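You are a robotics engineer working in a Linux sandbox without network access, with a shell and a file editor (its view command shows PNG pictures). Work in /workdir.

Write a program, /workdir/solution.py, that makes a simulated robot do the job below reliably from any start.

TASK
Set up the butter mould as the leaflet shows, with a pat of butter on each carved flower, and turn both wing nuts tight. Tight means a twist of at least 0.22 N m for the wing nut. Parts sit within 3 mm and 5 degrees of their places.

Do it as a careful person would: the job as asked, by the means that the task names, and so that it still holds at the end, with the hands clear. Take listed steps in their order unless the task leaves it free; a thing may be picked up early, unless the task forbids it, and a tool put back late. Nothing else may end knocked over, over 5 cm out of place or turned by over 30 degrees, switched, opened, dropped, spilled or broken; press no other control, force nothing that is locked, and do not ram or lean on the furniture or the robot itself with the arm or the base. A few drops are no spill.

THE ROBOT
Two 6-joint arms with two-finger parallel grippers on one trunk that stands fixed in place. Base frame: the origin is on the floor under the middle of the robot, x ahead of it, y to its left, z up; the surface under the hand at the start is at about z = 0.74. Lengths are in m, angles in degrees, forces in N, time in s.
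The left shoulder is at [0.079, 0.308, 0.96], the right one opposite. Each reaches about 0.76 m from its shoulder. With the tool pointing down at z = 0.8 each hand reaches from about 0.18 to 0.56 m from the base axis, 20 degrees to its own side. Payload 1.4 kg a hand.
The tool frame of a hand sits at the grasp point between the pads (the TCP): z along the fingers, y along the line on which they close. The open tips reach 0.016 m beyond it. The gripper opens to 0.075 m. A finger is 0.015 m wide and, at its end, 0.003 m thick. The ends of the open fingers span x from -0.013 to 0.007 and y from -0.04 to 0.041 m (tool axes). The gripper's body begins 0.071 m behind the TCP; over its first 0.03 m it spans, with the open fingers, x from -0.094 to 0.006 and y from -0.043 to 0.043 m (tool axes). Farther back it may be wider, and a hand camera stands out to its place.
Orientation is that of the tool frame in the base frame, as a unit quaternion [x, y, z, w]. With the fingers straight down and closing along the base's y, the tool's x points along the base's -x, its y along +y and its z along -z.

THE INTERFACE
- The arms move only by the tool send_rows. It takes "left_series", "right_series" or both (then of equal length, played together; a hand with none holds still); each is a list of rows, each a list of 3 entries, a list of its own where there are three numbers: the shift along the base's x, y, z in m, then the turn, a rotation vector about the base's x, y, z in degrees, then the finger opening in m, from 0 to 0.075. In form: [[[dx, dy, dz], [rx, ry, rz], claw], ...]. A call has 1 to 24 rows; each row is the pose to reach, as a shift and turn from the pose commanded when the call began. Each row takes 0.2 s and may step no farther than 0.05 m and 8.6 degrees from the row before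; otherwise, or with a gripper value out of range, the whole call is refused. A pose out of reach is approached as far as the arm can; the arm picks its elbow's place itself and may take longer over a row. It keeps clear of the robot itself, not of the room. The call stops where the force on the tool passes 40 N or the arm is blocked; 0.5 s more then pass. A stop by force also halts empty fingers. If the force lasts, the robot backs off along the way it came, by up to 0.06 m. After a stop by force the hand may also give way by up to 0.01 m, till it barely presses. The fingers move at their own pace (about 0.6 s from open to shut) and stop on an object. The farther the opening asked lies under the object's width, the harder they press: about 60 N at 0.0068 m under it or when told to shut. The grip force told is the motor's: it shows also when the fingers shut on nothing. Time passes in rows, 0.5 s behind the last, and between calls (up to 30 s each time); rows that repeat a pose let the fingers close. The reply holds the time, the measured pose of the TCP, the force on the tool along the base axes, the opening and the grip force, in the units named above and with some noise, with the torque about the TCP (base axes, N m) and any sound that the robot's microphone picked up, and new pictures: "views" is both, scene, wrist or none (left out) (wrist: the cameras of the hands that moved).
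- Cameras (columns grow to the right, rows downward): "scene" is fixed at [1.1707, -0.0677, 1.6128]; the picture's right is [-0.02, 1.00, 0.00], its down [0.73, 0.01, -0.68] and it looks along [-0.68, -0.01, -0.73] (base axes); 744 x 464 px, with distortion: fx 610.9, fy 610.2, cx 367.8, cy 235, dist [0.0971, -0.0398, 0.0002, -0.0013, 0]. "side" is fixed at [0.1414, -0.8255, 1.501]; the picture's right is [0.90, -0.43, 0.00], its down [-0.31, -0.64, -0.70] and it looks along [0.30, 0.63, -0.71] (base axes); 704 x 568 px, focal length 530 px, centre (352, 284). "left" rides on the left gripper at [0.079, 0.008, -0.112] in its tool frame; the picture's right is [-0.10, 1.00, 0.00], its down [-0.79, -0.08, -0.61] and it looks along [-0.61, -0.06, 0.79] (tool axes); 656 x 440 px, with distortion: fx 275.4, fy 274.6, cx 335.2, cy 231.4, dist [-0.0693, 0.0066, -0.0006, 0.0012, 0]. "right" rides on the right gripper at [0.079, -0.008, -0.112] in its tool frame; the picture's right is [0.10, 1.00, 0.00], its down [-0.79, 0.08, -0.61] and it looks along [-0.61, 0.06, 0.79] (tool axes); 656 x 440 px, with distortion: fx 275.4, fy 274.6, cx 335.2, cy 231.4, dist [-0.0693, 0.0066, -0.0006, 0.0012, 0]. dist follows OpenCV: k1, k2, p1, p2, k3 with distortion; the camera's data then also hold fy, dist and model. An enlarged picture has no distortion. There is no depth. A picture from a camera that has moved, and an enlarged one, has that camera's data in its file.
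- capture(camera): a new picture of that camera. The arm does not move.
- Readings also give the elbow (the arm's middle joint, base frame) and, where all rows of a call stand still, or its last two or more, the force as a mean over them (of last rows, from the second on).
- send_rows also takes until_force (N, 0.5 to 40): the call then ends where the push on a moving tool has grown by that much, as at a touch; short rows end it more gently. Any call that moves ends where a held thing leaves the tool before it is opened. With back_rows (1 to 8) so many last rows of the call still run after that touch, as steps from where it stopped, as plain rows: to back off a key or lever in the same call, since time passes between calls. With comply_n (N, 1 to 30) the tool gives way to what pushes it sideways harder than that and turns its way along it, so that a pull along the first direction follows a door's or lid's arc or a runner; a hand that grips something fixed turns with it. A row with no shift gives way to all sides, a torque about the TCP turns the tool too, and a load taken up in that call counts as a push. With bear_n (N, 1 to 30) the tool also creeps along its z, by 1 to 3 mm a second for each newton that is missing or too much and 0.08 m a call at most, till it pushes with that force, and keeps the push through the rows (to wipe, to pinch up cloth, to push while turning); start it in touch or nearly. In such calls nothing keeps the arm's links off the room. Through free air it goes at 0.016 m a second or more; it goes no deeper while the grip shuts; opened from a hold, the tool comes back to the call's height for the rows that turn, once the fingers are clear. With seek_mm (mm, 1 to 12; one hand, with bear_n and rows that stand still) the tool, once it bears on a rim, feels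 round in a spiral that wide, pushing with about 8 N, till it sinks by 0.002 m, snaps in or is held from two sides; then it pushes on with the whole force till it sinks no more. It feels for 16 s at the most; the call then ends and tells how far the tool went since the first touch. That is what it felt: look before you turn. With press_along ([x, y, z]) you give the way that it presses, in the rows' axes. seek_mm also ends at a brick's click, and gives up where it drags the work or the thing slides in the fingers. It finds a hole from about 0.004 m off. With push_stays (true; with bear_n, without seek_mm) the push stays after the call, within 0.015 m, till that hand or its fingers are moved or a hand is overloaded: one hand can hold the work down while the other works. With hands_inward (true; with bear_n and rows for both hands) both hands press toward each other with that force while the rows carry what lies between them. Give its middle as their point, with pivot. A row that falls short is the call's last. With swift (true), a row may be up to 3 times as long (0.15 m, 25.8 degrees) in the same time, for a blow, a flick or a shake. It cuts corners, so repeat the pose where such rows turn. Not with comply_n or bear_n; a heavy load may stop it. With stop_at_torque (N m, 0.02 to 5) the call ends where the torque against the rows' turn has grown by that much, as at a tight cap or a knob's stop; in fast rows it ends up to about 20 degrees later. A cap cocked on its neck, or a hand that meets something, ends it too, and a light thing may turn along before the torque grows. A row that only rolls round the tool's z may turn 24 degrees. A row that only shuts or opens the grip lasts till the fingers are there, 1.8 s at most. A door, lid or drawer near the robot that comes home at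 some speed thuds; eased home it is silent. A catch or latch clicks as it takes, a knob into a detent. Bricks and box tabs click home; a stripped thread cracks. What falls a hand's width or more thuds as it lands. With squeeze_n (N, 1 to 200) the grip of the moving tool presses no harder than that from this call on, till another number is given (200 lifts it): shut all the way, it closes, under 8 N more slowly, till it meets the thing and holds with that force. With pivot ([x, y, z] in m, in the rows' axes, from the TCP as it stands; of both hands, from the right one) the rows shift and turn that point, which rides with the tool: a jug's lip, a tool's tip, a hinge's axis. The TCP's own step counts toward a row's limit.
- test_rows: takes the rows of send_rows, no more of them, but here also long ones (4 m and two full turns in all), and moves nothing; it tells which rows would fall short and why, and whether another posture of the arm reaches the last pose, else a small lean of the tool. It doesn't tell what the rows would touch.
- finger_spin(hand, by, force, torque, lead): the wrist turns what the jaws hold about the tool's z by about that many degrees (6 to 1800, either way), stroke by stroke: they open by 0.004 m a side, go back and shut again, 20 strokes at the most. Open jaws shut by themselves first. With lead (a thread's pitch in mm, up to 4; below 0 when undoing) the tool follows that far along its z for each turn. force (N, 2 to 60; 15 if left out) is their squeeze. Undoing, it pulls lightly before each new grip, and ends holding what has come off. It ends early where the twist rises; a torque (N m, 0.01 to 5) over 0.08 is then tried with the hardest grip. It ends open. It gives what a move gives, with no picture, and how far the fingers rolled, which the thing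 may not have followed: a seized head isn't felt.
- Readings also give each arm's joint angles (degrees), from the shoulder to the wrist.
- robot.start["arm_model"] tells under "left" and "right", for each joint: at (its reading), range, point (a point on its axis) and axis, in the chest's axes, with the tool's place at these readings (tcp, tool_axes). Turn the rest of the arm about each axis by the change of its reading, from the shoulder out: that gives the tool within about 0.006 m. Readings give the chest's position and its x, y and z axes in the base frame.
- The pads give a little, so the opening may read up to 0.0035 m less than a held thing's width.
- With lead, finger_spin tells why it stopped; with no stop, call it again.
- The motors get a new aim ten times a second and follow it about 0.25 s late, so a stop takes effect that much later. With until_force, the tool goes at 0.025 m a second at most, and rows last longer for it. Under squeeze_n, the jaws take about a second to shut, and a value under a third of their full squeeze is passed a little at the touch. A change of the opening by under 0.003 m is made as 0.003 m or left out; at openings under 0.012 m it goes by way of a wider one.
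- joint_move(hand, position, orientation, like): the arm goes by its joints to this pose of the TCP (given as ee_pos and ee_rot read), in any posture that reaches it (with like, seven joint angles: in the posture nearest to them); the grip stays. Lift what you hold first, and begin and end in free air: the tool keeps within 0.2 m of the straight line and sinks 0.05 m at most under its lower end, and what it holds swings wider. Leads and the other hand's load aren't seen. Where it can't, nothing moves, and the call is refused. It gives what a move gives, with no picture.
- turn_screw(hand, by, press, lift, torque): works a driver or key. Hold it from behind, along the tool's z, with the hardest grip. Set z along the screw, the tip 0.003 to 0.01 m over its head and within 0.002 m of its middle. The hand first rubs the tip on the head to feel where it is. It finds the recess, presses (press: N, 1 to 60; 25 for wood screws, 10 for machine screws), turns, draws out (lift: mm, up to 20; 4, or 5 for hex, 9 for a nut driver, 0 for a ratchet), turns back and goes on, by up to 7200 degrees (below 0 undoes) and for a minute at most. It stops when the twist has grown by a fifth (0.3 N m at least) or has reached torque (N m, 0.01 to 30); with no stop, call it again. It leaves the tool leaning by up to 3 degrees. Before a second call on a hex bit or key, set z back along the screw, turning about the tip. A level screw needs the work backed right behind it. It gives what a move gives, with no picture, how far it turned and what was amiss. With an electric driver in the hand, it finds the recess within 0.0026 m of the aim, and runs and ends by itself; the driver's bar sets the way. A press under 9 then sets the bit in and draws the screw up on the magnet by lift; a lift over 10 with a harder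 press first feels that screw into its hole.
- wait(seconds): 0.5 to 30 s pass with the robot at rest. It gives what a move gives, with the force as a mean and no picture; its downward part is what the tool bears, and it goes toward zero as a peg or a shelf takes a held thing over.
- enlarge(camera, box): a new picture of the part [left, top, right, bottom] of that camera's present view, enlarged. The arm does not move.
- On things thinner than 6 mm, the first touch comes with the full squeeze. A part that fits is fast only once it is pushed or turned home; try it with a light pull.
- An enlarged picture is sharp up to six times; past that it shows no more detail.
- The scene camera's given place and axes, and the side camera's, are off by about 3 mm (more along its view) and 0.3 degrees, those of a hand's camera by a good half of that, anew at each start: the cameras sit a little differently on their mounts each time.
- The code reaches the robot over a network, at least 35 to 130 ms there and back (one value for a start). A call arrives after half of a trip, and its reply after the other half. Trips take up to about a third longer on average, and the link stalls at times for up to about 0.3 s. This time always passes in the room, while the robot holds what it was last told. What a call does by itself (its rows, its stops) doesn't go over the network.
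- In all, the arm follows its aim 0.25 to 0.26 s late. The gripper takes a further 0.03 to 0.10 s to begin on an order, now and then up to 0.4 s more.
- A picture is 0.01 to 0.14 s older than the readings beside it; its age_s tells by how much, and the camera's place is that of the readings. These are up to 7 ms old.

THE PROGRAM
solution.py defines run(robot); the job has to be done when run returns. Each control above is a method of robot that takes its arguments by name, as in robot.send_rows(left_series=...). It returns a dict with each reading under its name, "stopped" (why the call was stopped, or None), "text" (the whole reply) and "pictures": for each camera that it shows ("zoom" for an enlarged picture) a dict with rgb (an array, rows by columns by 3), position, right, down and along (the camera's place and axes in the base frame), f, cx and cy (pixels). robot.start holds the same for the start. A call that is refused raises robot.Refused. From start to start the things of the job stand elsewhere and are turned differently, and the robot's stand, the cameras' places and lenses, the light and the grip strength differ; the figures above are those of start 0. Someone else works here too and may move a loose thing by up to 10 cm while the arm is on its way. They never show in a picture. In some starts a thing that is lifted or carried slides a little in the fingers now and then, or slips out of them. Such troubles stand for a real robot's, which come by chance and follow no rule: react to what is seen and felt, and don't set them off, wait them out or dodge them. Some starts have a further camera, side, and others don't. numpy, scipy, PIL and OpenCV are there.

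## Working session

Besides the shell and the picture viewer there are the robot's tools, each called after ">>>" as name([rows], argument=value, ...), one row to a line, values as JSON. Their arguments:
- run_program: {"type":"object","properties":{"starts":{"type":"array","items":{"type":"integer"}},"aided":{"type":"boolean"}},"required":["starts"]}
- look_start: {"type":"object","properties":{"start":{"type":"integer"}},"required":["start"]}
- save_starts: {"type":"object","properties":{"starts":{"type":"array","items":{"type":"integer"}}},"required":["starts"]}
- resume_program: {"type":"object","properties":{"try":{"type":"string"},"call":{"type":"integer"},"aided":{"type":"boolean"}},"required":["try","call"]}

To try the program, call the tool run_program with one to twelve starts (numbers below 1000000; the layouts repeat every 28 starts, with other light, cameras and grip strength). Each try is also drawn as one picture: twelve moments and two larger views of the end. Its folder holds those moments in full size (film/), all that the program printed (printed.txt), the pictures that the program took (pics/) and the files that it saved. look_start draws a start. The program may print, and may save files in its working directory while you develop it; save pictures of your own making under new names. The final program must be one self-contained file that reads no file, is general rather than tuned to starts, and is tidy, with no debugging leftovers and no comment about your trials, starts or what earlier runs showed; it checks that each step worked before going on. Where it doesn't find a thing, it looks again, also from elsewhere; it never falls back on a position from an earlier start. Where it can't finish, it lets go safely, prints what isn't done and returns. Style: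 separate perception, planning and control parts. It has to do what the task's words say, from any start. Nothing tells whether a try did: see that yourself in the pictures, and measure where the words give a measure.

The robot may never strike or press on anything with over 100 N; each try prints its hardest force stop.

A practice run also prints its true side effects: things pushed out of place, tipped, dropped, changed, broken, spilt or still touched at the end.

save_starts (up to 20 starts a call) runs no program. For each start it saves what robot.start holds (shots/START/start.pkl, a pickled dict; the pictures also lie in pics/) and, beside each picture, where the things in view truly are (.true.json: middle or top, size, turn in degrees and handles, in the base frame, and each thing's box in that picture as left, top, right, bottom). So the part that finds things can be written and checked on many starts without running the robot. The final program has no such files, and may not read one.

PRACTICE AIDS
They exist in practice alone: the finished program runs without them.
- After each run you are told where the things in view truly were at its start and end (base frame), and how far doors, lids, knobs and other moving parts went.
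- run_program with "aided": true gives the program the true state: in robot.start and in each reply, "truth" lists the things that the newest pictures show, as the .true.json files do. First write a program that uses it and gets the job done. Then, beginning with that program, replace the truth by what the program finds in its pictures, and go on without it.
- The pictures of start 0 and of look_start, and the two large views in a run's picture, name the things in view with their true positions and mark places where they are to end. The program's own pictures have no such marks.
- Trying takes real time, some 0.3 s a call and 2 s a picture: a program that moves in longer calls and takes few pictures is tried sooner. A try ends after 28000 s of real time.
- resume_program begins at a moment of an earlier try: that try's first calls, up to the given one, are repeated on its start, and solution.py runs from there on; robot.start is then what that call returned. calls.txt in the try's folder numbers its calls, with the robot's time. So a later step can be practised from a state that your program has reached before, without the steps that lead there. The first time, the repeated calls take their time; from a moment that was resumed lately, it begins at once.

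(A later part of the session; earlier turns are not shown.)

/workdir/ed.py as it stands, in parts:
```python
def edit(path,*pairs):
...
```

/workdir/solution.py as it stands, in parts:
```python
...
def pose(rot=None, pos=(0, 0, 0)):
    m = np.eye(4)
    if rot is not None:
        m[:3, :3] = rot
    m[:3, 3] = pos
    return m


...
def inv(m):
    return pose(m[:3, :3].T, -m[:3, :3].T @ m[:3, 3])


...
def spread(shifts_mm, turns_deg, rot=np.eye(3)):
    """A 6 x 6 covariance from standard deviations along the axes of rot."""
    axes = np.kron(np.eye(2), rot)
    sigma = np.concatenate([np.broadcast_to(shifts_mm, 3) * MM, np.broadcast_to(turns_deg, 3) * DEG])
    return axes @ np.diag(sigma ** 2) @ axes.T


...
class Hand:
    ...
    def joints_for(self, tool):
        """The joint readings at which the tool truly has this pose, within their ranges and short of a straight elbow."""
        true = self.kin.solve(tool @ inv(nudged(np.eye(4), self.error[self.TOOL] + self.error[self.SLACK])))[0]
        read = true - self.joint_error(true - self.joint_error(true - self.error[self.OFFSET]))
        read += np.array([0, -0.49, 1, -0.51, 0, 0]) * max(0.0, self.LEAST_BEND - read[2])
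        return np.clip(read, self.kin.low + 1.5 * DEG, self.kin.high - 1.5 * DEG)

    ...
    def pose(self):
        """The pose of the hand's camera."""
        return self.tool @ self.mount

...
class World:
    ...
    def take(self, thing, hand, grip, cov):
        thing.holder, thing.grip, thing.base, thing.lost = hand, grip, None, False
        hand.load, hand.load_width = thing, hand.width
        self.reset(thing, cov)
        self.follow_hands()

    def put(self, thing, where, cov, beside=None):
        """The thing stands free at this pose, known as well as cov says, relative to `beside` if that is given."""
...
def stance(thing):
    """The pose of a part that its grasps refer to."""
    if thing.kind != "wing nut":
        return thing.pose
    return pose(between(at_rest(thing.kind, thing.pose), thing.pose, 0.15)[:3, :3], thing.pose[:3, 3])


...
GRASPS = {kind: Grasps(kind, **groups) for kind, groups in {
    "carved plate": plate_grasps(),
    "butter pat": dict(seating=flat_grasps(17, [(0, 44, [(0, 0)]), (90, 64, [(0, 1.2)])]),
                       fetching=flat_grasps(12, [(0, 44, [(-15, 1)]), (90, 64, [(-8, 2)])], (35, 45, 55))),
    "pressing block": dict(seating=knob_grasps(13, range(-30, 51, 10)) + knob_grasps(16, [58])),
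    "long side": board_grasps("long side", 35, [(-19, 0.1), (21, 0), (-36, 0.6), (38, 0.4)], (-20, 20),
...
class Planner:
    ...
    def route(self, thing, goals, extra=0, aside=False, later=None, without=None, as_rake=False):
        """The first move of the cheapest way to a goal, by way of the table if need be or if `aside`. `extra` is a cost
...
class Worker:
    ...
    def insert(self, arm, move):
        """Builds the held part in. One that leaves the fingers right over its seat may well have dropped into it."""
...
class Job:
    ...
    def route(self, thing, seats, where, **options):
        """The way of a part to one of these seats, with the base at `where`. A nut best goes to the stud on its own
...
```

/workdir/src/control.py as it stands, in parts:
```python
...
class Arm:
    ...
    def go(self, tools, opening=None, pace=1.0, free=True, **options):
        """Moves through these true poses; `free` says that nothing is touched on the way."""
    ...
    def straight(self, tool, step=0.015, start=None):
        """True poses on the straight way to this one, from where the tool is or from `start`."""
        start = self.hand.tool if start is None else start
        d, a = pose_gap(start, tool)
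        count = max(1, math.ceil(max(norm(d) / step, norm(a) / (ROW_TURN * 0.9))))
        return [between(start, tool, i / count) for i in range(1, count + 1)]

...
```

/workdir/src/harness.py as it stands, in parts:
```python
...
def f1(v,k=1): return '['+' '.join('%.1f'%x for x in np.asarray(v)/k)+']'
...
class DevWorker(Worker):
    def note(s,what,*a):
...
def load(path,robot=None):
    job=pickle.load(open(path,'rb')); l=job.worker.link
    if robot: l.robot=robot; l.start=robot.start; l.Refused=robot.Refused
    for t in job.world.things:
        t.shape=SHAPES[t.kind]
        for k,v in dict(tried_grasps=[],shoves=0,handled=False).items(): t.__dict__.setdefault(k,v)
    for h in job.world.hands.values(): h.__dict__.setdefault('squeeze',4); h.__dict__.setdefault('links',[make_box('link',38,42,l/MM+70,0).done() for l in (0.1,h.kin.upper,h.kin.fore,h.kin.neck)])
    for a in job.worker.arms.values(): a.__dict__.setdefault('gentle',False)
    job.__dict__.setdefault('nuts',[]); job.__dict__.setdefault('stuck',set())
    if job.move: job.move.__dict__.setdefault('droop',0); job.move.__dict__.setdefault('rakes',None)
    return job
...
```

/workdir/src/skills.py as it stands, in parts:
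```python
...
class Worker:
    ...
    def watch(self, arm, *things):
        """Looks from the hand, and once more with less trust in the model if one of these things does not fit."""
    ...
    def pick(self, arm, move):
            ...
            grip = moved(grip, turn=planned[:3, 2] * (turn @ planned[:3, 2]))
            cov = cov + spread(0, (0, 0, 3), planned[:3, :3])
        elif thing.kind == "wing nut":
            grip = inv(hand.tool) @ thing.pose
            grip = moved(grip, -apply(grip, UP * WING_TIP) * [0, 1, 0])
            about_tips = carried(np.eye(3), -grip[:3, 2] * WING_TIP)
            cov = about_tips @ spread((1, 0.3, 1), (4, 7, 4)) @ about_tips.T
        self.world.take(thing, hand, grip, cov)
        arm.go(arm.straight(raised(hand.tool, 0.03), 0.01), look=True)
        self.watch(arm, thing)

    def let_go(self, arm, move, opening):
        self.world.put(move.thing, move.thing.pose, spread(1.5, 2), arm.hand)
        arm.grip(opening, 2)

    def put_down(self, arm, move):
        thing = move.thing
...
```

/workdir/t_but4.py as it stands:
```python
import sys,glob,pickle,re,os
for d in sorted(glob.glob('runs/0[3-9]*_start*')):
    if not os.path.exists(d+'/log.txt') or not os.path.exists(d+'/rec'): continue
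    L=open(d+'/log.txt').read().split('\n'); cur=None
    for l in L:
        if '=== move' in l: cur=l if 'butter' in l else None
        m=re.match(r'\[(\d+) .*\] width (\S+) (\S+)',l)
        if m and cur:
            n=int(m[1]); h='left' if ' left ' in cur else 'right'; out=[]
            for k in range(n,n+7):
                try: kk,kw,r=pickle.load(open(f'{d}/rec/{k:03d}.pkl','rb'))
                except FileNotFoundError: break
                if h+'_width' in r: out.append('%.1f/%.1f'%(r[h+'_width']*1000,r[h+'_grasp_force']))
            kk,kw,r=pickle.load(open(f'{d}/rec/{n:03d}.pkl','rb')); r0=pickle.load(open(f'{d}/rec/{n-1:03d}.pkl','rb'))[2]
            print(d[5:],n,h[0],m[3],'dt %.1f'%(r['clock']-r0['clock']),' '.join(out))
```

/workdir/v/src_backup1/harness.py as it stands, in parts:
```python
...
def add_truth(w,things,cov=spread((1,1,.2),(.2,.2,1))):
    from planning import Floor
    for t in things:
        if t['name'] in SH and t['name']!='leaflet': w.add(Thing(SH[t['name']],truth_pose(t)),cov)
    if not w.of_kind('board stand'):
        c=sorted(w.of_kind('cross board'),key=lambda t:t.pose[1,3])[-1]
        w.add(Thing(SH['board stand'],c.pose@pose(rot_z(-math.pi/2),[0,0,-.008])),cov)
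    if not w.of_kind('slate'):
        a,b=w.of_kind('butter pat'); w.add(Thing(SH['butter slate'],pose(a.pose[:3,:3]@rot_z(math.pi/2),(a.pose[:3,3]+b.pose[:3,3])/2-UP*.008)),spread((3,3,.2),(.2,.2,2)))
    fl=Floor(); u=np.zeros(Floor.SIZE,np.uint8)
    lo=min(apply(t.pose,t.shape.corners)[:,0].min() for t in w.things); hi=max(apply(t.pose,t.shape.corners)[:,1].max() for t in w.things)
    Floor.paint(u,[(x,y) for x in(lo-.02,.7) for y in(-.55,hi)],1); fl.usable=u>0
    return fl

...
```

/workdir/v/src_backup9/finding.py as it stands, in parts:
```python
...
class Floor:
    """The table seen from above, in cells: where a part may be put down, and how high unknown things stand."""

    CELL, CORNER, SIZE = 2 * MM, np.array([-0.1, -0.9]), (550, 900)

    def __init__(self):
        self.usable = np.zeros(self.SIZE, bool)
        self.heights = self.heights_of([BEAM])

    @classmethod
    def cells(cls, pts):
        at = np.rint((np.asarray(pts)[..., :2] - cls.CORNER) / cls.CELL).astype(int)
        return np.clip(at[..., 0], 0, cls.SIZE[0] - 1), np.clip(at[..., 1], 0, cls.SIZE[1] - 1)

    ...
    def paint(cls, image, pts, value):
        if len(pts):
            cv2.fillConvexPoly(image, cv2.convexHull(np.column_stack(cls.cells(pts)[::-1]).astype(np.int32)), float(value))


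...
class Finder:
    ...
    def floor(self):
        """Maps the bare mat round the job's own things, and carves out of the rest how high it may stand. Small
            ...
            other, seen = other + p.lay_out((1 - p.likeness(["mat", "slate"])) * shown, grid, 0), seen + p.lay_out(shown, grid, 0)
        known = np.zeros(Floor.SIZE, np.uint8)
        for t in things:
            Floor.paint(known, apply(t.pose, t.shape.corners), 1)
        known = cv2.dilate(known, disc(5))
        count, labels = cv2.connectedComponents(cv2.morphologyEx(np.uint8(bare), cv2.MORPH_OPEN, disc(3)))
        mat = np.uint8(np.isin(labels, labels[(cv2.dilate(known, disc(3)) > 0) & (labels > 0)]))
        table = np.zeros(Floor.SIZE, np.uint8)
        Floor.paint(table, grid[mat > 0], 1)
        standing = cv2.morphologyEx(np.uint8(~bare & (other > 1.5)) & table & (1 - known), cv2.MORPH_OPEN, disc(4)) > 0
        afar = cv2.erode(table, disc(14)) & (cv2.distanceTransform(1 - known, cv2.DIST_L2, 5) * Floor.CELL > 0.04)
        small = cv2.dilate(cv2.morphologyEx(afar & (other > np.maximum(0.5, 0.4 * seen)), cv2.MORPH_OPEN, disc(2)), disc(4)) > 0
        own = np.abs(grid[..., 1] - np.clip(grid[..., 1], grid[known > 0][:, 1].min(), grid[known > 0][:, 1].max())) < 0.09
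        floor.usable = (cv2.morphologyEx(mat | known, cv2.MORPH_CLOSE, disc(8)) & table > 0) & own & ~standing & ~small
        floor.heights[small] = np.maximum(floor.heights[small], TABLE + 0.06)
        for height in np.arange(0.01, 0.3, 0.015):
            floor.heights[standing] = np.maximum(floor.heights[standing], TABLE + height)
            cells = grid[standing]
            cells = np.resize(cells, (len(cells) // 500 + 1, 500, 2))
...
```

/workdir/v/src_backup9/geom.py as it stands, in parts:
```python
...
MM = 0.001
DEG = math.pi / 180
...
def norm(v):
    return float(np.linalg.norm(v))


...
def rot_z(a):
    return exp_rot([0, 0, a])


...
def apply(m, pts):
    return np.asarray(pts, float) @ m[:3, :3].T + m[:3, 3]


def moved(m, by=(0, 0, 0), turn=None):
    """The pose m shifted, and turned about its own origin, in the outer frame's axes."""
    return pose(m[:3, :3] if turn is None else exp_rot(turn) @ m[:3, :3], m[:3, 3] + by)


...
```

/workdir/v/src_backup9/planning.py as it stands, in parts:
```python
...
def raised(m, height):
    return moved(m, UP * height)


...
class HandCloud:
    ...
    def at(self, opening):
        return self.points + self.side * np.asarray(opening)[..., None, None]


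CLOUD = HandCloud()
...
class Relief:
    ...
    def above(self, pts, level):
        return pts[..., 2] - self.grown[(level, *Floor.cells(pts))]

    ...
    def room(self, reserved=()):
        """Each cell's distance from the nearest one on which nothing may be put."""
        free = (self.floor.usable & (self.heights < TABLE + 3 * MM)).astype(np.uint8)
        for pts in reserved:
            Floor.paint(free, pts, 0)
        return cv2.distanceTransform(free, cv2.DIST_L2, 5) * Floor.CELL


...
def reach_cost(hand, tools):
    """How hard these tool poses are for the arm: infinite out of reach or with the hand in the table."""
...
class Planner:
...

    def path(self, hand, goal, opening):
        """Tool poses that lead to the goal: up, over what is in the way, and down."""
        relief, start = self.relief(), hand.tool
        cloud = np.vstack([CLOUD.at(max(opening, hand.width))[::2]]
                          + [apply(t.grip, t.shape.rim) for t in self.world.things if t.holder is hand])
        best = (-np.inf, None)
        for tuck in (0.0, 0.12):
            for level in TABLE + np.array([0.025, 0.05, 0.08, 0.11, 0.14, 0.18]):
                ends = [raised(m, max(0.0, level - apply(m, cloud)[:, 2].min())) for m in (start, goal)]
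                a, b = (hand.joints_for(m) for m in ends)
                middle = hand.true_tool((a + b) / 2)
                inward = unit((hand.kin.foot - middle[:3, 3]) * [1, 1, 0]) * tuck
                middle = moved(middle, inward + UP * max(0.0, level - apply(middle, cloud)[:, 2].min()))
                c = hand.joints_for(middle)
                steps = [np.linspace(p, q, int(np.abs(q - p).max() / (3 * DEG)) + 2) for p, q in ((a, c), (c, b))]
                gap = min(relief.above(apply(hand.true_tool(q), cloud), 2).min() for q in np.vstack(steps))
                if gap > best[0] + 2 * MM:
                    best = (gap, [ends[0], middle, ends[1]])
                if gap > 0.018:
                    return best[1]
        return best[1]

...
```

```bash
cd /workdir && sed -n 1,58p src/finding.py; sed -n 222,358p src/finding.py; grep -n "def make_block" -A14 src/shapes.py; grep -n "def make_bar" -A14 src/shapes.py;  grep -n "def make_plate" -A14 src/shapes.py
```

```text
from scipy.optimize import linprog
from world import *



def tipped(kind, rot):
    return pose(rot, -UP * (SHAPES[kind].corners @ rot[2]).min())


# A wing nut rests standing, lying on its boss, or nodding on the boss's rim and the tops of its wings.
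LYING = pose(rot_x(math.pi / 2), UP * 9 * MM)
NODDING = pose(rot_x(123.2 * DEG), UP * 14.1 * MM)
ON_SIDE, ON_END, UPSIDE_DOWN = rot_x(math.pi / 2), rot_y(-math.pi / 2), rot_x(math.pi)
RESTS = {kind: np.array([np.eye(4), *others]) for kind, others in {
    **dict.fromkeys(SHAPES, []),
    "wing nut": [LYING, NODDING],
    "long side": [tipped("long side", ON_SIDE)],
    "cross board": [tipped("cross board", ON_SIDE)],
    "butter pat": [tipped("butter pat", ON_SIDE), tipped("butter pat", ON_END)],
    "carved plate": [tipped("carved plate", ON_END), tipped("carved plate", UPSIDE_DOWN)]}.items()}
HALF_TURN = pose(rot_z(math.pi))


def rest_of(kind, place):
    """Which of its rests a part at this pose is nearest to; 0 is upright."""
    up = place[..., 2, :3]
    return np.argmax(np.where([True, True, False], np.abs(up), up) @ RESTS[kind][:, 2, :3].T, -1)


def at_rest(kind, place):
    """The pose in which a part that is let go about there rests on the table; a lying nut is taken as level."""
    rest = RESTS[kind][rest_of(kind, place)]
    turn = (place if place[2, :2] @ rest[2, :2] >= 0 else place @ HALF_TURN)[:3, :3] @ rest[:3, :3].T
    return pose(rot_z(math.atan2(turn[1, 0] - turn[0, 1], turn[0, 0] + turn[1, 1])), (*place[:2, 3], TABLE)) @ rest


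def is_perched(kind, place):
    """Whether a part at this pose lies on something other than the table, its stand or its slate."""
    rest = at_rest(kind, place)
    return place[2, 3] > rest[2, 3] + 0.011 or (kind != "wing nut" and norm(place[2, :3] - rest[2, :3]) > 3 * DEG)


# Ranges of warmth, hue and brightness, all as logarithms and relative to the mat.
TONES = {"mat": ((-0.2, 0.05), (-0.1, 0.1), (-0.45, 0.25)),
         "slate": ((-0.35, 0.04), (-0.15, 0.05), (-1.3, -0.35)),
         "green": ((-0.4, 0.2), (0.35, 9), (-2.5, -0.2)),
         "brown": ((0.15, 0.62), (-0.2, -0.02), (-2, -0.1)),
         "orange": ((0.5, 1.1), (-0.12, 0.01), (-1.5, 0.2)),
         "tan": ((0.42, 0.9), (0.025, 0.12), (-1.5, 0.5)),
         "cream": ((0.22, 0.65), (0.04, 0.2), (-0.7, 0.9)),
         "yellow": ((0.28, 0.95), (0.2, 0.45), (-1, 0.9)),
         "brass": ((0.3, 1.4), (0.13, 0.35), (-1.6, 0.7)),
         "glint": ((0.14, 0.6), (-0.05, 0.3), (0.2, 2)),
         "paper": ((0.13, 0.75), (-0.15, 0.12), (-1.2, 1.2))}
TONE_SOFTNESS = (0.07, 0.05, 0.2)
LEVELS = np.arange(0, 0.12, 0.016)
WORK_AREA = np.array([(0.12, -0.66), (0.95, 0.76)])

        outer = (view.colours(outside, picture.likeness(["mat", "slate"]))[bare].sum() + 2) / (bare.sum() + 2)
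        on_edges = support(view, body, known, picture.covers)[0]
        return Sighting(self, body.pose, on_edges * min(inner / 0.9, 1) * (0.3 + 0.7 * outer), len(pixel) / alone.sum())


WANTED = [(Looks(SHAPES["base"], [(3, "brown"), (22, "brown")], 24, cell=4), 1),
          (Looks(FULL_RACK, [(4, "green tan"), (25, "tan"), (48, "tan")], 60, period=2 * math.pi, cell=4), 1),
          (Looks(SHAPES["leaflet"], [(1, "paper"), (70, "paper"), (150, "paper")], 48, period=2 * math.pi, cell=8), 1),
          (Looks(SHAPES["press bar"], [(2, "brown"), (12, "brown")], 45, cell=4), 1),
          (Looks(SHAPES["butter pat"], [(10, "yellow"), (34, "yellow")], 12, shift(0, 0, 8 * MM)), 2),
          (Looks(SHAPES["pressing block"], [(1, "orange"), (9, "orange")], 12), 2),
          (Looks(SHAPES["carved plate"], [(1, "cream tan"), (11, "cream tan")], 12), 2),
          (Looks(SHAPES["wing nut"], [(7.5, "brass glint"), (10.5, "brass glint")], 18, LYING, 2 * math.pi, 2.5), 2)]
STRAYS = [Looks(SHAPES[kind], [(height, tones) for height in heights], turns, rest, period * math.pi, cell)
          for kind, tones, cell, ways in (
              ("press bar", "brown", 4, [(np.eye(4), (2, 12), 45, 1)]),
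              ("pressing block", "orange", 3, [(np.eye(4), (1, 9), 12, 1)]),
              ("carved plate", "cream tan", 3, zip(RESTS["carved plate"], [(1, 11), (2, 60)], [12, 18], [1, 1])),
              ("butter pat", "yellow", 3, zip(RESTS["butter pat"], [(2, 26), (2, 42), (2, 62)], [12] * 3, [1] * 3)),
              ("long side", "cream tan", 3, zip(RESTS["long side"], [(3, 45), (1, 9)], [45, 90], [1, 2])),
              ("cross board", "cream tan", 3, zip(RESTS["cross board"], [(3, 45), (1, 9)], [30, 48], [1, 2])),
              ("wing nut", "brass glint", 2.5, [(np.eye(4), (4, 11), 12, 1), (LYING, (7.5, 10.5), 18, 2), (NODDING, (6, 12), 18, 2),
                                                *((LYING @ pose(rot_z(a * DEG)), (6, 12), 18, 2) for a in (-20, 20))]))
          for rest, heights, turns, period in ways]


class Finder:
    """Fills the world with the things that the pictures show."""

    def __init__(self, world):
        self.world, self.pictures, self.sightings, self.found = world, [], [], {}

    def read(self, view, camera):
        return Picture(view, self.world.covers(camera))

    def missing(self):
        return [looks for looks, count in WANTED if len(self.world.of_kind(looks.shape.name)) < count]

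    def is_new(self, sighting):
        """Whether the place of the sighting is not taken by a known thing."""
        def inside(point, body):
            return (np.abs(apply(inv(body.pose), point) - UP * body.shape.size[2] / 2) < body.shape.size / 2 + 8 * MM).all()

        body = Body(sighting.looks.shape, sighting.pose)
        return not any(inside(sighting.centre, t) or inside(t.centre, body) for t in self.world.known
                       if t.kind not in ("board stand", "slate"))

    def adopt(self, sighting, shift_mm):
        thing = Thing(sighting.looks.shape, sighting.pose)
        loose = thing.kind in ("base", "butter pat")
        self.found[thing] = sighting.looks
        return self.world.add(thing, spread((shift_mm, shift_mm, 1.5 if loose else 0.2), (0.3, 0.6 if loose else 0.3, 5)))

    def recognise(self, view, camera):
        """Finds known things in a view whose camera may be well off, and corrects the camera by them."""
        view.pose = camera.pose
        picture, pairs, found = self.read(view, camera), [], []
        for looks in {looks for t, looks in self.found.items() if view.inside(view.project(t.centre)[0], -20)}:
            for s in looks.find(picture, []):
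                twin = min(self.world.of_kind(looks.shape.name), key=lambda t: norm(t.centre - s.centre))
                if s.quality > 0.55 and s.share > 0.8:
                    pairs.append((norm(twin.centre - s.centre) - 0.1 * s.quality, twin, view.project(s.centre)[0]))
        for _, twin, pixel in sorted(pairs, key=lambda row: row[0]):
            if twin not in found and self.world.sight(view, camera, twin, pixel):
                found.append(twin)
        return found

    def take_in(self, view, camera):
        """Fits what is known to the view and adds what it shows beyond doubt."""
        known = self.recognise(view, camera)
        self.world.observe(view, camera, known if len(known) < 3 else None)
        picture = self.read(view, camera)
        for looks in self.missing():
            for sighting in looks.find(picture, self.world.things):
                if sighting.quality > 0.72 and sighting.share > 0.8 and looks in self.missing() and self.is_new(sighting):
                    self.world.observe(view, camera, [self.adopt(sighting, 25)], rough=False)
                elif sighting.quality > 0.35:
                    self.sightings.append(sighting)
        self.pictures.append(picture)

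    def evidence(self, looks, where, known):
        """The weight of all pictures for a thing at this pose, and the pose that fits them together."""
        sightings = [looks.refine(picture, where, known) for picture in self.pictures]
        agreeing = [p for p, s in zip(self.pictures, sightings) if s.weight > 0.05]
        body = Body(looks.shape, max(sightings, key=lambda s: s.weight).pose)
        fit([p.view for p in agreeing], [body], [Mover(body, body.pose[:3, 3])], spread((5, 5, 0.3), (0.2, 0.2, 5)), known)
        return sum(max(s.weight, s.weight / 3) for s in sightings), body.pose

    def settle(self):
        """Drops the things that the pictures taken together do not bear out, and adds those that they do."""
        for thing, looks in list(self.found.items()):
            if self.evidence(looks, thing.pose, [t for t in self.world.things if t is not thing])[0] < 0.3:
                self.world.things.remove(thing)
                del self.found[thing]
        for looks in self.missing():
            weighed = []
            for s in sorted((s for s in self.sightings if s.looks is looks and self.is_new(s)), key=lambda s: -s.weight)[:8]:
                weighed.append((*self.evidence(looks, s.pose, self.world.things), s))
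            for weight, where, s in sorted(weighed, key=lambda row: -row[0]):
                if weight > 0.3 and looks in self.missing() and self.is_new(s):
                    self.adopt(Sighting(looks, where, s.quality, s.share), 4)

    def spot(self, view, camera, thing, reach):
        """The best sighting of a lost thing within this reach of where it was, on the table or on other things, or None."""
        area = np.clip(thing.centre[:2] + np.outer([-1, 1], [1, 1]) * (reach + norm(thing.shape.size[:2]) / 2), *WORK_AREA)
        picture, known = self.read(view, camera), self.world.known
        ways = [looks for looks in STRAYS if looks.shape.name == thing.kind]
        if not ways:
            parts = [(t.shape, inv(thing.pose) @ t.pose) for t in self.world.things if thing in (t, t.base)]
            tones = "brown cream tan yellow orange" if parts[1:] else "brown"
            ways = [Looks(joined(thing.kind, thing.shape.size, parts), [(3, tones), (22, tones)], 48, period=2 * math.pi, cell=4)]
        kin = {looks.shape.name for looks in STRAYS if looks.tones == ways[0].tones} | {"leaflet"}
        free = picture.open_pixels([t for t in known if t.kind in kin])
        heights = cv2.erode(Floor.heights_of(t for t in known if t.kind != "leaflet" and not t.holder), disc(1))
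        expected = [ways[0].refine(picture, where, known) for where in thing.guesses + [thing.pose] * (thing.kind == "base")]
        sightings = []
        for looks, level in itertools.product(ways, LEVELS if reach < 0.5 and thing.kind != "base" else [0]):
            for where in looks.places(picture, free, area, level):
                lying = looks.settled(where, heights)
                if abs(apply(lying, UP * thing.shape.size[2] / 2)[2] - apply(where, UP * thing.shape.size[2] / 2)[2]) < 0.012:
                    sightings.append(looks.refine(picture, lying, known, is_perched(thing.kind, lying)))
        sightings = [s for s in expected if s.share > 0.25] + [s for s in sightings if s.share > 0.5]
        sightings = [s for s in sightings if all(norm(s.centre - t.centre) > 8 * MM for t in known)]
        return max(sightings, key=lambda s: s.quality * min(s.share + 0.5, 1), default=None)

    def add_holders(self):
        """Tells the boards from their stand, and puts the slate under the butter."""
        world = self.world
        for full in world.of_kind(FULL_RACK.name):
            world.things.remove(full)
            for kind, place in [("board stand", np.eye(4))] + RACK_SLOTS:
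                thing = world.add(Thing(SHAPES[kind], full.pose @ place), np.zeros((6, 6)))
                world.put(thing, thing.pose, spread((1.5, 0.5, 0.2), (0.5, 0.2, 0.5), thing.pose[:3, :3]), full)
        a, b = (t.pose[:3, 3] for t in world.of_kind("butter pat"))
        if norm(a - b) < 0.1:
            where = pose(rot_z(math.atan2(*(a - b)[1::-1])), (*(a + b)[:2] / 2, TABLE))
            world.add(Thing(SHAPES["slate"], where), spread((3, 3, 0.2), (0.2, 0.2, 2)))
104:def make_block():
105-    s = make_box("pressing block", 33, 23, 10.5, 1.4)
106-    s.rod(0, 10.2, 10.5, 32, rounding=1.4)
107-    return s.done()
108-
109-
110-def make_bar():
111-    s = make_box("press bar", 135, 14, 14, 1.3)
112-    for way in (-1, 1):
113-        s.prism(circle(way * 118, 5.5), 0, 14, ribs=False, inward=True)
114-    return s.done()
115-
116-
117-def make_nut():
118-    s = Shape("wing nut", (46, 18, 23))
110:def make_bar():
111-    s = make_box("press bar", 135, 14, 14, 1.3)
112-    for way in (-1, 1):
113-        s.prism(circle(way * 118, 5.5), 0, 14, ribs=False, inward=True)
114-    return s.done()
115-
116-
117-def make_nut():
118-    s = Shape("wing nut", (46, 18, 23))
119-    s.rod(0, 9, 0, 12, ends=(1, 1))
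120-    s.prism(circle(0, 4), 0, 12, ribs=False, inward=True)
121-    wing = np.array([(8, 2.4), (16.9, 5.3), (23, 16.4), (19.8, 23), (13.4, 23), (7.9, 12.1)])
122-    for outline in (wing, (wing * [-1, 1])[::-1]):
123-        s.prism(outline, -1.8, 1.8, STANDING, rounding=0.4)
124-        s.solid([(x, y, z) for x, z in outline for y in (-1.8, 1.8)])
```

```bash
cd /workdir && python - <<'E'
from ed import edit
edit('finding',
('''    """The table seen from above, in cells: where a part may be put down, and how high unknown things stand."""''',
 '''    """The table seen from above, in cells: where a part may be put down, how high unknown things stand, and how far
    it is to the edge."""'''),
('''        self.usable = np.zeros(self.SIZE, bool)
''','''        self.usable, self.to_edge = np.zeros(self.SIZE, bool), np.zeros(self.SIZE)
'''),
('''        Floor.paint(table, grid[mat > 0], 1)
''','''        Floor.paint(table, grid[mat > 0], 1)
        floor.to_edge = cv2.distanceTransform(table, cv2.DIST_L2, 5) * Floor.CELL
'''))
edit('planning',
('''    def path(self, hand, goal, opening):
        """Tool poses that lead to the goal: up, over what is in the way, and down."""
        relief, start = self.relief(), hand.tool
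        cloud = np.vstack([CLOUD.at(max(opening, hand.width))[::2]]
                          + [apply(t.grip, t.shape.rim) for t in self.world.things if t.holder is hand])
        best = (-np.inf, None)
''','''    def cloud(self, hand, opening):
        """Points on the hand and on what it holds, in the tool frame."""
        return np.vstack([CLOUD.at(opening)[::2]] + [apply(t.grip, t.shape.rim) for t in self.world.things if t.holder is hand])

    def off_edge(self, hand):
        """The level shift that takes what the hand holds away from the table's edge, as far as there is room."""
        def worth(push):
            return min(self.floor.to_edge[Floor.cells(hand.load.centre + push)], 0.08) - 0.4 * norm(push)

        relief, cloud, pushes = self.relief(), apply(hand.tool, self.cloud(hand, hand.width)), [np.zeros(3)]
        for heading in np.arange(0, 360, 30) * DEG:
            for push in np.outer(np.arange(0.015, 0.08, 0.015), rot_z(heading)[:, 0]):
                if relief.above(cloud + push, 1).min() < 5 * MM or reach_cost(hand, moved(hand.tool, push)) > 2:
                    break
                pushes.append(push)
        return max(pushes, key=worth)

    def path(self, hand, goal, opening):
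        """Tool poses that lead to the goal: up, over what is in the way, and down."""
        relief, start, cloud = self.relief(), hand.tool, self.cloud(hand, max(opening, hand.width))
        best = (-np.inf, None)
'''))
edit('skills',
('''        arm.go(arm.straight(raised(hand.tool, 0.03), 0.01), look=True)
        self.watch(arm, thing)

''','''        arm.go(arm.straight(raised(hand.tool, 0.03), 0.01), look=True)
        self.watch(arm, thing)
        inward = self.planner.off_edge(hand)
        self.note("inward", inward / MM)
        if inward.any():
            arm.go(arm.straight(moved(hand.tool, inward)))

'''))
E
sed -i "s/    job.__dict__.setdefault('nuts',\[\]);/    job.planner.floor.__dict__.setdefault('to_edge',np.zeros(Floor.SIZE))\n    job.__dict__.setdefault('nuts',[]);/" src/harness.py
cat t_floor.py; sed -n 92,104p src/world.py; grep -n "def take" -A12 src/world.py | head -60
```

```text
import sys,glob; sys.path.insert(0,'src')
from harness import *
ims=[]
for f in sorted(glob.glob('sv/*.pkl')):
    run=f[3:-4]; fd=pickle.load(open(f,'rb')); fl=fd.floor(); w=fd.world
    im=np.zeros((*Floor.SIZE,3),np.uint8); im[fl.usable]=(90,160,90); h=np.clip((fl.heights-TABLE)/0.15,0,1)
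    im[h>0.01]=np.outer(100+155*h[h>0.01],[0,0,1])
    k=Floor.heights_of(w.things); im[k>TABLE+.001]=(200,120,40)
    seen={}
    for f in sorted(glob.glob(f'runs/{run}/rec/*.pkl'))[:14]:
        for t in pickle.load(open(f,'rb'))[2].get('truth') or []:
            if t['name'] not in SH: seen.setdefault((t['name'],round(t['centre'][0],1),round(t['centre'][1],1)),t['centre'])
    for c in seen.values(): i,j=Floor.cells(np.array(c)); cv2.circle(im,(int(j),int(i)),6,(0,255,255),1)
    cv2.putText(im,run,(5,170),0,.7,(255,255,255),2); ims.append(cv2.resize(im[150:500,:800],None,fx=.75,fy=.75,interpolation=cv2.INTER_AREA))
while len(ims)%3: ims.append(ims[0]*0)
cv2.imwrite('/tmp/a.png',np.vstack([np.hstack(ims[i:i+3]) for i in range(0,len(ims),3)]))
    def joint_terms(self, q):
        """What a joint's error is made of: an offset, sag under weight, and a trend over its range."""
        sag = np.eye(6)[:, 1:5] * self.weight_torques(q)
        return np.hstack([np.eye(6), sag, np.diag(q - self.USUAL), np.diag((q - self.USUAL) ** 2 / 2)])

    def joint_error(self, q):
        return self.joint_terms(q) @ self.error[self.JOINTS]

    def true_tool(self, q):
        return nudged(self.kin.frames(q + self.joint_error(q))[2], self.error[self.TOOL] + self.error[self.SLACK])

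    def joints_for(self, tool):
        """The joint readings at which the tool truly has this pose, within their ranges and short of a straight elbow."""
73:    def take_reading(self, reply):
74-        self.reading = pose(Rotation.from_quat(reply[self.name + "_ee_rot"]).as_matrix(), reply[self.name + "_ee_pos"])
75-        self.joints = self.kin.from_reading(reply[self.name + "_joint angles"])
76-        self.width, self.squeeze = reply[self.name + "_width"], reply[self.name + "_grasp_force"]
77-        self.force = np.array(reply[self.name + "_force"])
78-        self.torque = np.array(reply[self.name + "_ft_torque"])
79-
80-    def has_lost_load(self):
81-        if self.load is not None and self.load.kind == "butter pat":
82-            return self.squeeze < 0.7
83-        return self.load is not None and self.width < min(self.load_width - 4 * MM, self.load_width * 0.6)
84-
85-    def weight_torques(self, q):
--
241:    def take_reading(self, reply):
242-        for hand in self.hands.values():
243-            before = hand.joints
244-            hand.take_reading(reply)
245-            travel = np.abs(hand.joints - before).max() / DEG
246-            keep, at = math.exp(-travel / 25), self.slots[hand][Hand.SLACK]
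247-            hand.error[Hand.SLACK] *= keep
248-            self.cov[at] *= keep
249-            self.cov[:, at] *= keep
250-            self.cov[np.ix_(at, at)] += hand.slack_cov() * (1 - keep ** 2 + min(travel, 1) * 0.4 + 0.01)
251-        self.follow_hands()
252-
253-    def follow_hands(self):
--
279:    def take(self, thing, hand, grip, cov):
280-        thing.holder, thing.grip, thing.base, thing.lost = hand, grip, None, False
281-        hand.load, hand.load_width = thing, hand.width
282-        self.reset(thing, cov)
283-        self.follow_hands()
284-
285-    def put(self, thing, where, cov, beside=None):
286-        """The thing stands free at this pose, known as well as cov says, relative to `beside` if that is given."""
287-        if thing.holder:
288-            thing.holder.load = None
289-        thing.holder = thing.grip = None
290-        thing.pose, thing.shape, thing.strikes, thing.lost, thing.handled = where, SHAPES[thing.kind], 0, False, True
291-        self.reset(thing, cov)
```

```bash
cd /workdir && python - <<'E'
import sys; sys.path.insert(0,'src')
from harness import *
fd=pickle.load(open('sv/039_start5.pkl','rb')); fl=fd.floor(); w=fd.world; P=Planner(w); P.floor=fl
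for t in w.things:
    if t.kind in GRASPS:
        e=fl.to_edge[Floor.cells(t.centre)]; m=P.route(t,[pose(np.eye(3),(.35,0.3,.9))],aside=True)
        if not m: print(t.kind,e,None); continue
        h=m.hand; old=t.pose; tool=raised(stance(t)@m.tool,.03); h.joints=h.joints_for(tool); h.width=m.width
        w.take(t,h,inv(m.tool),spread(1,1)); t0=time.time(); print(t.kind,'%.3f'%e,f1(t.centre,MM),f1(P.off_edge(h),MM),'%.2fs'%(time.time()-t0)); w.put(t,old,spread(1,1))
E
cp dev_solution.py solution.py; df -h /workdir | tail -1; du -sh runs
```

```text
press bar 0.030 [229.3 -452.7 962.6] [45.0 0.0 0.0] 0.06s
butter pat 0.160 [245.5 -459.1 961.4] [30.0 0.0 0.0] 0.04s
butter pat 0.138 [247.7 -459.9 960.3] [30.0 0.0 0.0] 0.04s
pressing block 0.148 [254.6 466.8 951.7] [30.0 -52.0 0.0] 0.04s
pressing block 0.322 [247.9 -455.3 960.7] [30.0 0.0 0.0] 0.04s
carved plate 0.176 [252.3 -460.2 968.7] [30.0 0.0 0.0] 0.04s
carved plate 0.162 [257.5 469.7 962.5] [30.0 -52.0 0.0] 0.04s
wing nut 0.258 [253.5 -462.0 967.9] [30.0 0.0 0.0] 0.04s
wing nut 0.022 [270.9 465.7 965.4] [22.5 -39.0 0.0] 0.04s
long side 0.038 [234.7 454.3 956.0] [52.0 -30.0 0.0] 0.04s
long side 0.088 [236.0 454.4 955.9] [52.0 -30.0 0.0] 0.04s
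cross board 0.114 [257.0 464.6 951.0] [22.5 -39.0 0.0] 0.04s
cross board 0.114 [258.1 464.7 950.9] [30.0 -52.0 0.0] 0.04s
cross board 0.116 [259.3 464.9 950.8] [22.5 -39.0 0.0] 0.04s
/dev/vda        252G   33G   50G  40% /
28G	runs
```

>>> run_program(starts=[89,68,59,69], aided=true)

```text
start 89: the program ran to its end; ended at 1099 s after 448 calls; force stops 0; side effects: none; picture: runs/075_start89/film.png
truly, at the start (base frame, m): mould base middle [0.484, 0.091, 0.8], turned 94.0 degrees; long side middle [0.318, 0.461, 0.776], turned 2.0 degrees; long side middle [0.319, 0.411, 0.776], turned 2.0 degrees; cross board middle [0.321, 0.361, 0.773], turned 2.0 degrees; cross board middle [0.322, 0.311, 0.773], turned 2.0 degrees; cross board middle [0.323, 0.261, 0.773], turned 2.0 degrees; carved plate middle [0.561, 0.337, 0.746], turned -38.0 degrees; butter pat middle [0.367, -0.197, 0.762], turned -15.0 degrees; pressing block middle [0.439, 0.351, 0.756], turned -147.0 degrees; carved plate middle [0.383, -0.386, 0.746], turned -179.0 degrees; butter pat middle [0.344, -0.28, 0.762], turned -15.0 degrees; pressing block middle [0.529, -0.284, 0.756], turned -74.0 degrees; press bar middle [0.237, -0.256, 0.747], turned -83.0 degrees; wing nut middle [0.466, -0.122, 0.749], turned -59.0 degrees; wing nut middle [0.229, 0.045, 0.749], turned -133.0 degrees; butter slate middle [0.355, -0.239, 0.744], turned -105.0 degrees
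truly, at the end (base frame, m): mould base middle [0.355, 0.047, 0.8], turned 91.0 degrees; long side middle [0.384, 0.047, 0.786], turned -89.0 degrees; long side middle [0.326, 0.046, 0.786], turned -89.0 degrees; cross board middle [0.355, 0.047, 0.789], turned 1.0 degrees; cross board middle [0.356, -0.031, 0.789], turned 1.0 degrees; cross board middle [0.354, 0.125, 0.789], turned 1.0 degrees; carved plate middle [0.355, 0.085, 0.77], turned -89.0 degrees; butter pat middle [0.357, 0.007, 0.79], turned 91.0 degrees; pressing block middle [0.355, 0.007, 0.82], turned -89.0 degrees; carved plate middle [0.356, 0.008, 0.77], turned -89.0 degrees; butter pat middle [0.357, 0.086, 0.79], turned 91.0 degrees; pressing block middle [0.355, 0.085, 0.82], turned 91.0 degrees; press bar middle [0.356, 0.047, 0.844], turned -89.0 degrees; wing nut middle [0.357, -0.071, 0.862], turned -67.0 degrees; wing nut middle [0.354, 0.165, 0.862], turned -128.0 degrees; board stand middle [0.321, 0.361, 0.75], turned -88.0 degrees
calls 448 troubles 0 [] The mould is set up and both wing nuts are tight.

start 68: the program ran to its end; ended at 1141 s after 456 calls; force stops 0; side effects: none; picture: runs/075_start68/film.png
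truly, at the start (base frame, m): mould base middle [0.483, 0.112, 0.8], turned 96.0 degrees; long side middle [0.31, 0.359, 0.776], turned 0.0 degrees; long side middle [0.31, 0.309, 0.776], turned 0.0 degrees; cross board middle [0.311, 0.259, 0.773], turned 0.0 degrees; cross board middle [0.311, 0.209, 0.773], turned 0.0 degrees; cross board middle [0.312, 0.159, 0.773], turned 0.0 degrees; carved plate middle [0.55, 0.358, 0.746], turned -59.0 degrees; butter pat middle [0.326, -0.2, 0.762], turned -3.0 degrees; pressing block middle [0.648, 0.235, 0.756], turned -160.0 degrees; carved plate middle [0.651, -0.409, 0.746], turned -20.0 degrees; butter pat middle [0.322, -0.286, 0.762], turned -3.0 degrees; pressing block middle [0.527, -0.339, 0.756], turned -168.0 degrees; press bar middle [0.223, -0.317, 0.747], turned -85.0 degrees; wing nut middle [0.422, -0.275, 0.749], turned 133.0 degrees; wing nut middle [0.277, 0.094, 0.749], turned 88.0 degrees; butter slate middle [0.324, -0.243, 0.744], turned -93.0 degrees
truly, at the end (base frame, m): mould base middle [0.413, 0.02, 0.8], turned 70.0 degrees; long side middle [0.441, 0.01, 0.786], turned 70.0 degrees; long side middle [0.386, 0.029, 0.786], turned -110.0 degrees; cross board middle [0.413, 0.02, 0.789], turned -19.0 degrees; cross board middle [0.439, 0.093, 0.789], turned -19.0 degrees; cross board middle [0.387, -0.054, 0.789], turned -20.0 degrees; carved plate middle [0.4, -0.017, 0.77], turned -110.0 degrees; butter pat middle [0.398, -0.018, 0.79], turned 70.0 degrees; pressing block middle [0.426, 0.056, 0.82], turned -109.0 degrees; carved plate middle [0.426, 0.057, 0.77], turned -110.0 degrees; butter pat middle [0.427, 0.055, 0.79], turned -109.0 degrees; pressing block middle [0.4, -0.016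, 0.82], turned -110.0 degrees; press bar middle [0.414, 0.019, 0.844], turned -110.0 degrees; wing nut middle [0.374, -0.092, 0.862], turned 115.0 degrees; wing nut middle [0.453, 0.131, 0.862], turned -89.0 degrees; little fir middle [0.33, -0.64, 0.767], turned -90.0 degrees
calls 456 troubles 0 [] The mould is set up and both wing nuts are tight.

start 59: the program ran to its end; ended at 1074 s after 437 calls; force stops 0; side effects: none; picture: runs/075_start59/film.png
truly, at the start (base frame, m): mould base middle [0.481, -0.015, 0.8], turned -87.0 degrees; long side middle [0.375, 0.404, 0.776], turned -9.0 degrees; long side middle [0.368, 0.355, 0.776], turned -9.0 degrees; cross board middle [0.36, 0.306, 0.773], turned -9.0 degrees; cross board middle [0.352, 0.256, 0.773], turned -9.0 degrees; cross board middle [0.345, 0.207, 0.773], turned -9.0 degrees; carved plate middle [0.543, 0.42, 0.746], turned -51.0 degrees; butter pat middle [0.366, -0.286, 0.762], turned -1.0 degrees; pressing block middle [0.528, 0.279, 0.756], turned -10.0 degrees; carved plate middle [0.518, -0.24, 0.746], turned 33.0 degrees; butter pat middle [0.365, -0.372, 0.762], turned -1.0 degrees; pressing block middle [0.595, -0.492, 0.756], turned -109.0 degrees; press bar middle [0.259, -0.282, 0.747], turned -98.0 degrees; wing nut middle [0.358, 0.014, 0.749], turned 55.0 degrees; wing nut middle [0.284, 0.021, 0.749], turned -166.0 degrees; board stand middle [0.36, 0.306, 0.75], turned -99.0 degrees
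truly, at the end (base frame, m): mould base middle [0.39, -0.004, 0.8], turned -89.0 degrees; long side middle [0.419, -0.003, 0.786], turned -89.0 degrees; long side middle [0.361, -0.004, 0.786], turned -89.0 degrees; cross board middle [0.391, -0.004, 0.789], turned 1.0 degrees; cross board middle [0.389, 0.074, 0.789], turned 1.0 degrees; cross board middle [0.392, -0.081, 0.789], turned 1.0 degrees; carved plate middle [0.389, 0.035, 0.77], turned -89.0 degrees; butter pat middle [0.39, 0.033, 0.79], turned 91.0 degrees; pressing block middle [0.391, -0.043, 0.82], turned -89.0 degrees; carved plate middle [0.39, -0.043, 0.77], turned 91.0 degrees; butter pat middle [0.391, -0.044, 0.79], turned 91.0 degrees; pressing block middle [0.391, 0.035, 0.82], turned -89.0 degrees; press bar middle [0.39, -0.003, 0.844], turned 91.0 degrees; wing nut middle [0.388, 0.114, 0.862], turned 49.0 degrees; wing nut middle [0.392, -0.122, 0.862], turned -65.0 degrees; little fir middle [0.33, -0.64, 0.767], turned -90.0 degrees
calls 437 troubles 1 [] The mould is set up and both wing nuts are tight.

start 69: the program ran to its end; ended at 1326 s after 523 calls; force stops 0; side effects: none; picture: runs/075_start69/film.png
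truly, at the start (base frame, m): mould base middle [0.638, 0.001, 0.8], turned -86.0 degrees; long side middle [0.495, 0.411, 0.776], turned 2.0 degrees; long side middle [0.497, 0.361, 0.776], turned 2.0 degrees; cross board middle [0.498, 0.311, 0.773], turned 2.0 degrees; cross board middle [0.5, 0.261, 0.773], turned 2.0 degrees; cross board middle [0.501, 0.211, 0.773], turned 2.0 degrees; carved plate middle [0.676, 0.315, 0.746], turned -76.0 degrees; butter pat middle [0.525, -0.252, 0.762], turned 16.0 degrees; pressing block middle [0.493, -0.06, 0.756], turned 119.0 degrees; carved plate middle [0.647, -0.474, 0.746], turned 83.0 degrees; butter pat middle [0.548, -0.335, 0.762], turned 16.0 degrees; pressing block middle [0.666, -0.337, 0.756], turned -123.0 degrees; press bar middle [0.408, -0.339, 0.747], turned -79.0 degrees; wing nut middle [0.396, 0.277, 0.749], turned 141.0 degrees; wing nut middle [0.393, -0.009, 0.749], turned -177.0 degrees; little fir middle [0.48, -0.64, 0.767], turned -90.0 degrees
truly, at the end (base frame, m): mould base middle [0.461, 0.013, 0.8], turned -89.0 degrees; long side middle [0.491, 0.013, 0.786], turned -89.0 degrees; long side middle [0.433, 0.012, 0.786], turned -89.0 degrees; cross board middle [0.462, 0.013, 0.789], turned 1.0 degrees; cross board middle [0.464, -0.065, 0.789], turned 1.0 degrees; cross board middle [0.46, 0.091, 0.789], turned 1.0 degrees; carved plate middle [0.461, 0.051, 0.77], turned -89.0 degrees; butter pat middle [0.463, 0.052, 0.79], turned 91.0 degrees; pressing block middle [0.463, -0.027, 0.82], turned 91.0 degrees; carved plate middle [0.463, -0.026, 0.77], turned 91.0 degrees; butter pat middle [0.464, -0.024, 0.79], turned 91.0 degrees; pressing block middle [0.462, 0.052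, 0.82], turned -89.0 degrees; press bar middle [0.462, 0.012, 0.844], turned 91.0 degrees; wing nut middle [0.458, 0.131, 0.862], turned 53.0 degrees; wing nut middle [0.464, -0.105, 0.862], turned 55.0 degrees; little fir middle [0.48, -0.64, 0.767], turned -90.0 degrees
calls 523 troubles 2 [] The mould is set up and both wing nuts are tight.
```

```bash
cd /workdir; cat sumlog.sh; for d in runs/075_*; do echo $d; grep -E "TROUBLE|STUCK|CRASH|inward \[ *-?[1-9]|inward \[.* -?[1-9]" $d/log.txt | cut -c1-150; done; python t_but4.py | grep ^075
```

```text
#!/bin/bash
# usage: sumlog.sh 042
for d in runs/$1_*; do echo "== $d $(grep CK $d/log.txt | tail -1)"; awk '/=== move/{m=$0} /TROUBLE|STUCK|CRASH|thud|out of reach|spot|STOP.*force|blocked/{if(m!=""){print m; m=""}; print}' $d/log.txt | cut -c1-${2:-170} | head -${3:-30}; done
runs/075_start59
[54] TROUBLE the carved plate is not where it should be
[83 199s] inward [ -0. -60.   0.]
[98 227s] inward [ -0. -30.   0.]
[242 521s] inward [30.  0.  0.]
[261 562s] inward [45.  0.  0.]
runs/075_start68
[29 104s] inward [15.  0.  0.]
[248 551s] inward [75.  0.  0.]
[357 848s] inward [-15. -26.   0.]
runs/075_start69
[14] TROUBLE the pressing block is not where it should be
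[32 102s] inward [45.  0.  0.]
[43 125s] inward [15.  0.  0.]
[55 151s] inward [26. 15.  0.]
[68 177s] inward [30.  0.  0.]
[106 265s] inward [30.  0.  0.]
[151 360s] inward [-15. -26.   0.]
[289 655s] inward [30.  0.  0.]
[308 695s] inward [45.  0.  0.]
[400 959s] inward [15.  0.  0.]
[438] TROUBLE the wing nut does not take the thread
runs/075_start89
[30 98s] inward [60.  0.  0.]
[43 128s] inward [ -0. -30.   0.]
[91 232s] inward [-15. -26.   0.]
[240 546s] inward [52. 30.  0.]
[354 845s] inward [ -0. -15.   0.]
075_start59 174 r 44.0 dt 2.1 42.6/2.8 42.6/3.0 42.6/2.5 42.6/2.8 42.6/3.4 42.6/2.6
075_start59 191 r 44.0 dt 2.3 42.9/2.3 42.9/2.0 42.9/2.4 42.9/1.6 42.9/2.3 42.9/2.4
075_start68 173 r 44.0 dt 2.2 42.3/3.1 42.3/3.1 42.3/3.0 42.3/2.7 42.3/3.2 42.3/3.3
075_start68 196 r 64.0 dt 1.6 61.9/2.6 61.9/3.0 61.9/2.7 61.9/2.7 61.9/2.9 61.9/2.9
075_start69 226 r 44.0 dt 2.4 42.7/3.5 42.5/3.4 42.5/3.9 42.7/3.3 42.5/3.5 42.5/3.8
075_start69 243 r 44.0 dt 2.2 42.2/2.9 42.2/4.1 42.2/3.6 42.2/4.2 42.2/3.3 42.2/3.6
075_start89 171 r 44.0 dt 0.9 43.9/1.9 43.9/1.0 43.9/1.5 43.9/1.0 43.9/1.6 43.9/0.8
075_start89 189 r 44.0 dt 2.5 42.7/3.1 42.7/2.8 42.7/2.7 42.7/2.8 42.7/3.2 42.7/3.0
```

```bash
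cd /workdir; sed -n '/\[396 /,/\[462 /p' runs/075_start69/log.txt | cut -c1-170 | head -90
```

```text
(no output)
```

```bash
cd /workdir && grep -n "def close_on" -A16 src/skills.py; for d in runs/06[2-6]_* runs/075_*; do [ -f $d/log.txt ] && echo $d $(grep -E "\] pull" $d/log.txt | awk '{print $4}' | tr '\n' ' '); done
```

```text
206:    def close_on(self, arm, move):
207-        """Grips a part. The fingers pass the squeeze asked at the touch, so a pat gets the least, and again till it holds."""
208-        if move.thing.kind != "butter pat":
209-            arm.grip(0, squeeze_n=200 if move.thing.kind != "wing nut" else 10 if move.width > 0.03 else 25)
210-            return
211-        for squeeze in (1, 1, 1, 1.5, 1.5, 2, 2):
212-            arm.grip(0, 2, squeeze_n=squeeze)
213-            if arm.hand.squeeze < 1.8 or arm.hand.width > move.width:
214-                arm.grip(0, 2)
215-            if arm.hand.squeeze > 1.8:
216-                return
217-            arm.grip(move.width + 9 * MM)
218-        raise Trouble("the fingers do not take hold of the butter pat")
219-
220-    def pick(self, arm, move):
221-        thing, hand = move.thing, arm.hand
222-
runs/062_start29 0.68 0.05
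runs/062_start30 0.69 1.21
runs/062_start40 0.47 0.11
runs/062_start43 0.68 0.17
runs/063_start19 1.22 0.51
runs/063_start34 0.51 2.25
runs/063_start36 0.58 0.9
runs/063_start4
runs/064_start31 0.93 0.77
runs/064_start35
runs/064_start37
runs/064_start38
runs/066_start42 0.54 0.16
runs/066_start63 1.04 0.88
runs/066_start65 0.82 0.95
runs/066_start66 0.73 1.05
runs/075_start59 1.04 0.35
runs/075_start68 0.98 0.26
runs/075_start69 0.71 10.96 8.68 9.11 9.3 0.51
runs/075_start89 0.72 0.59
```

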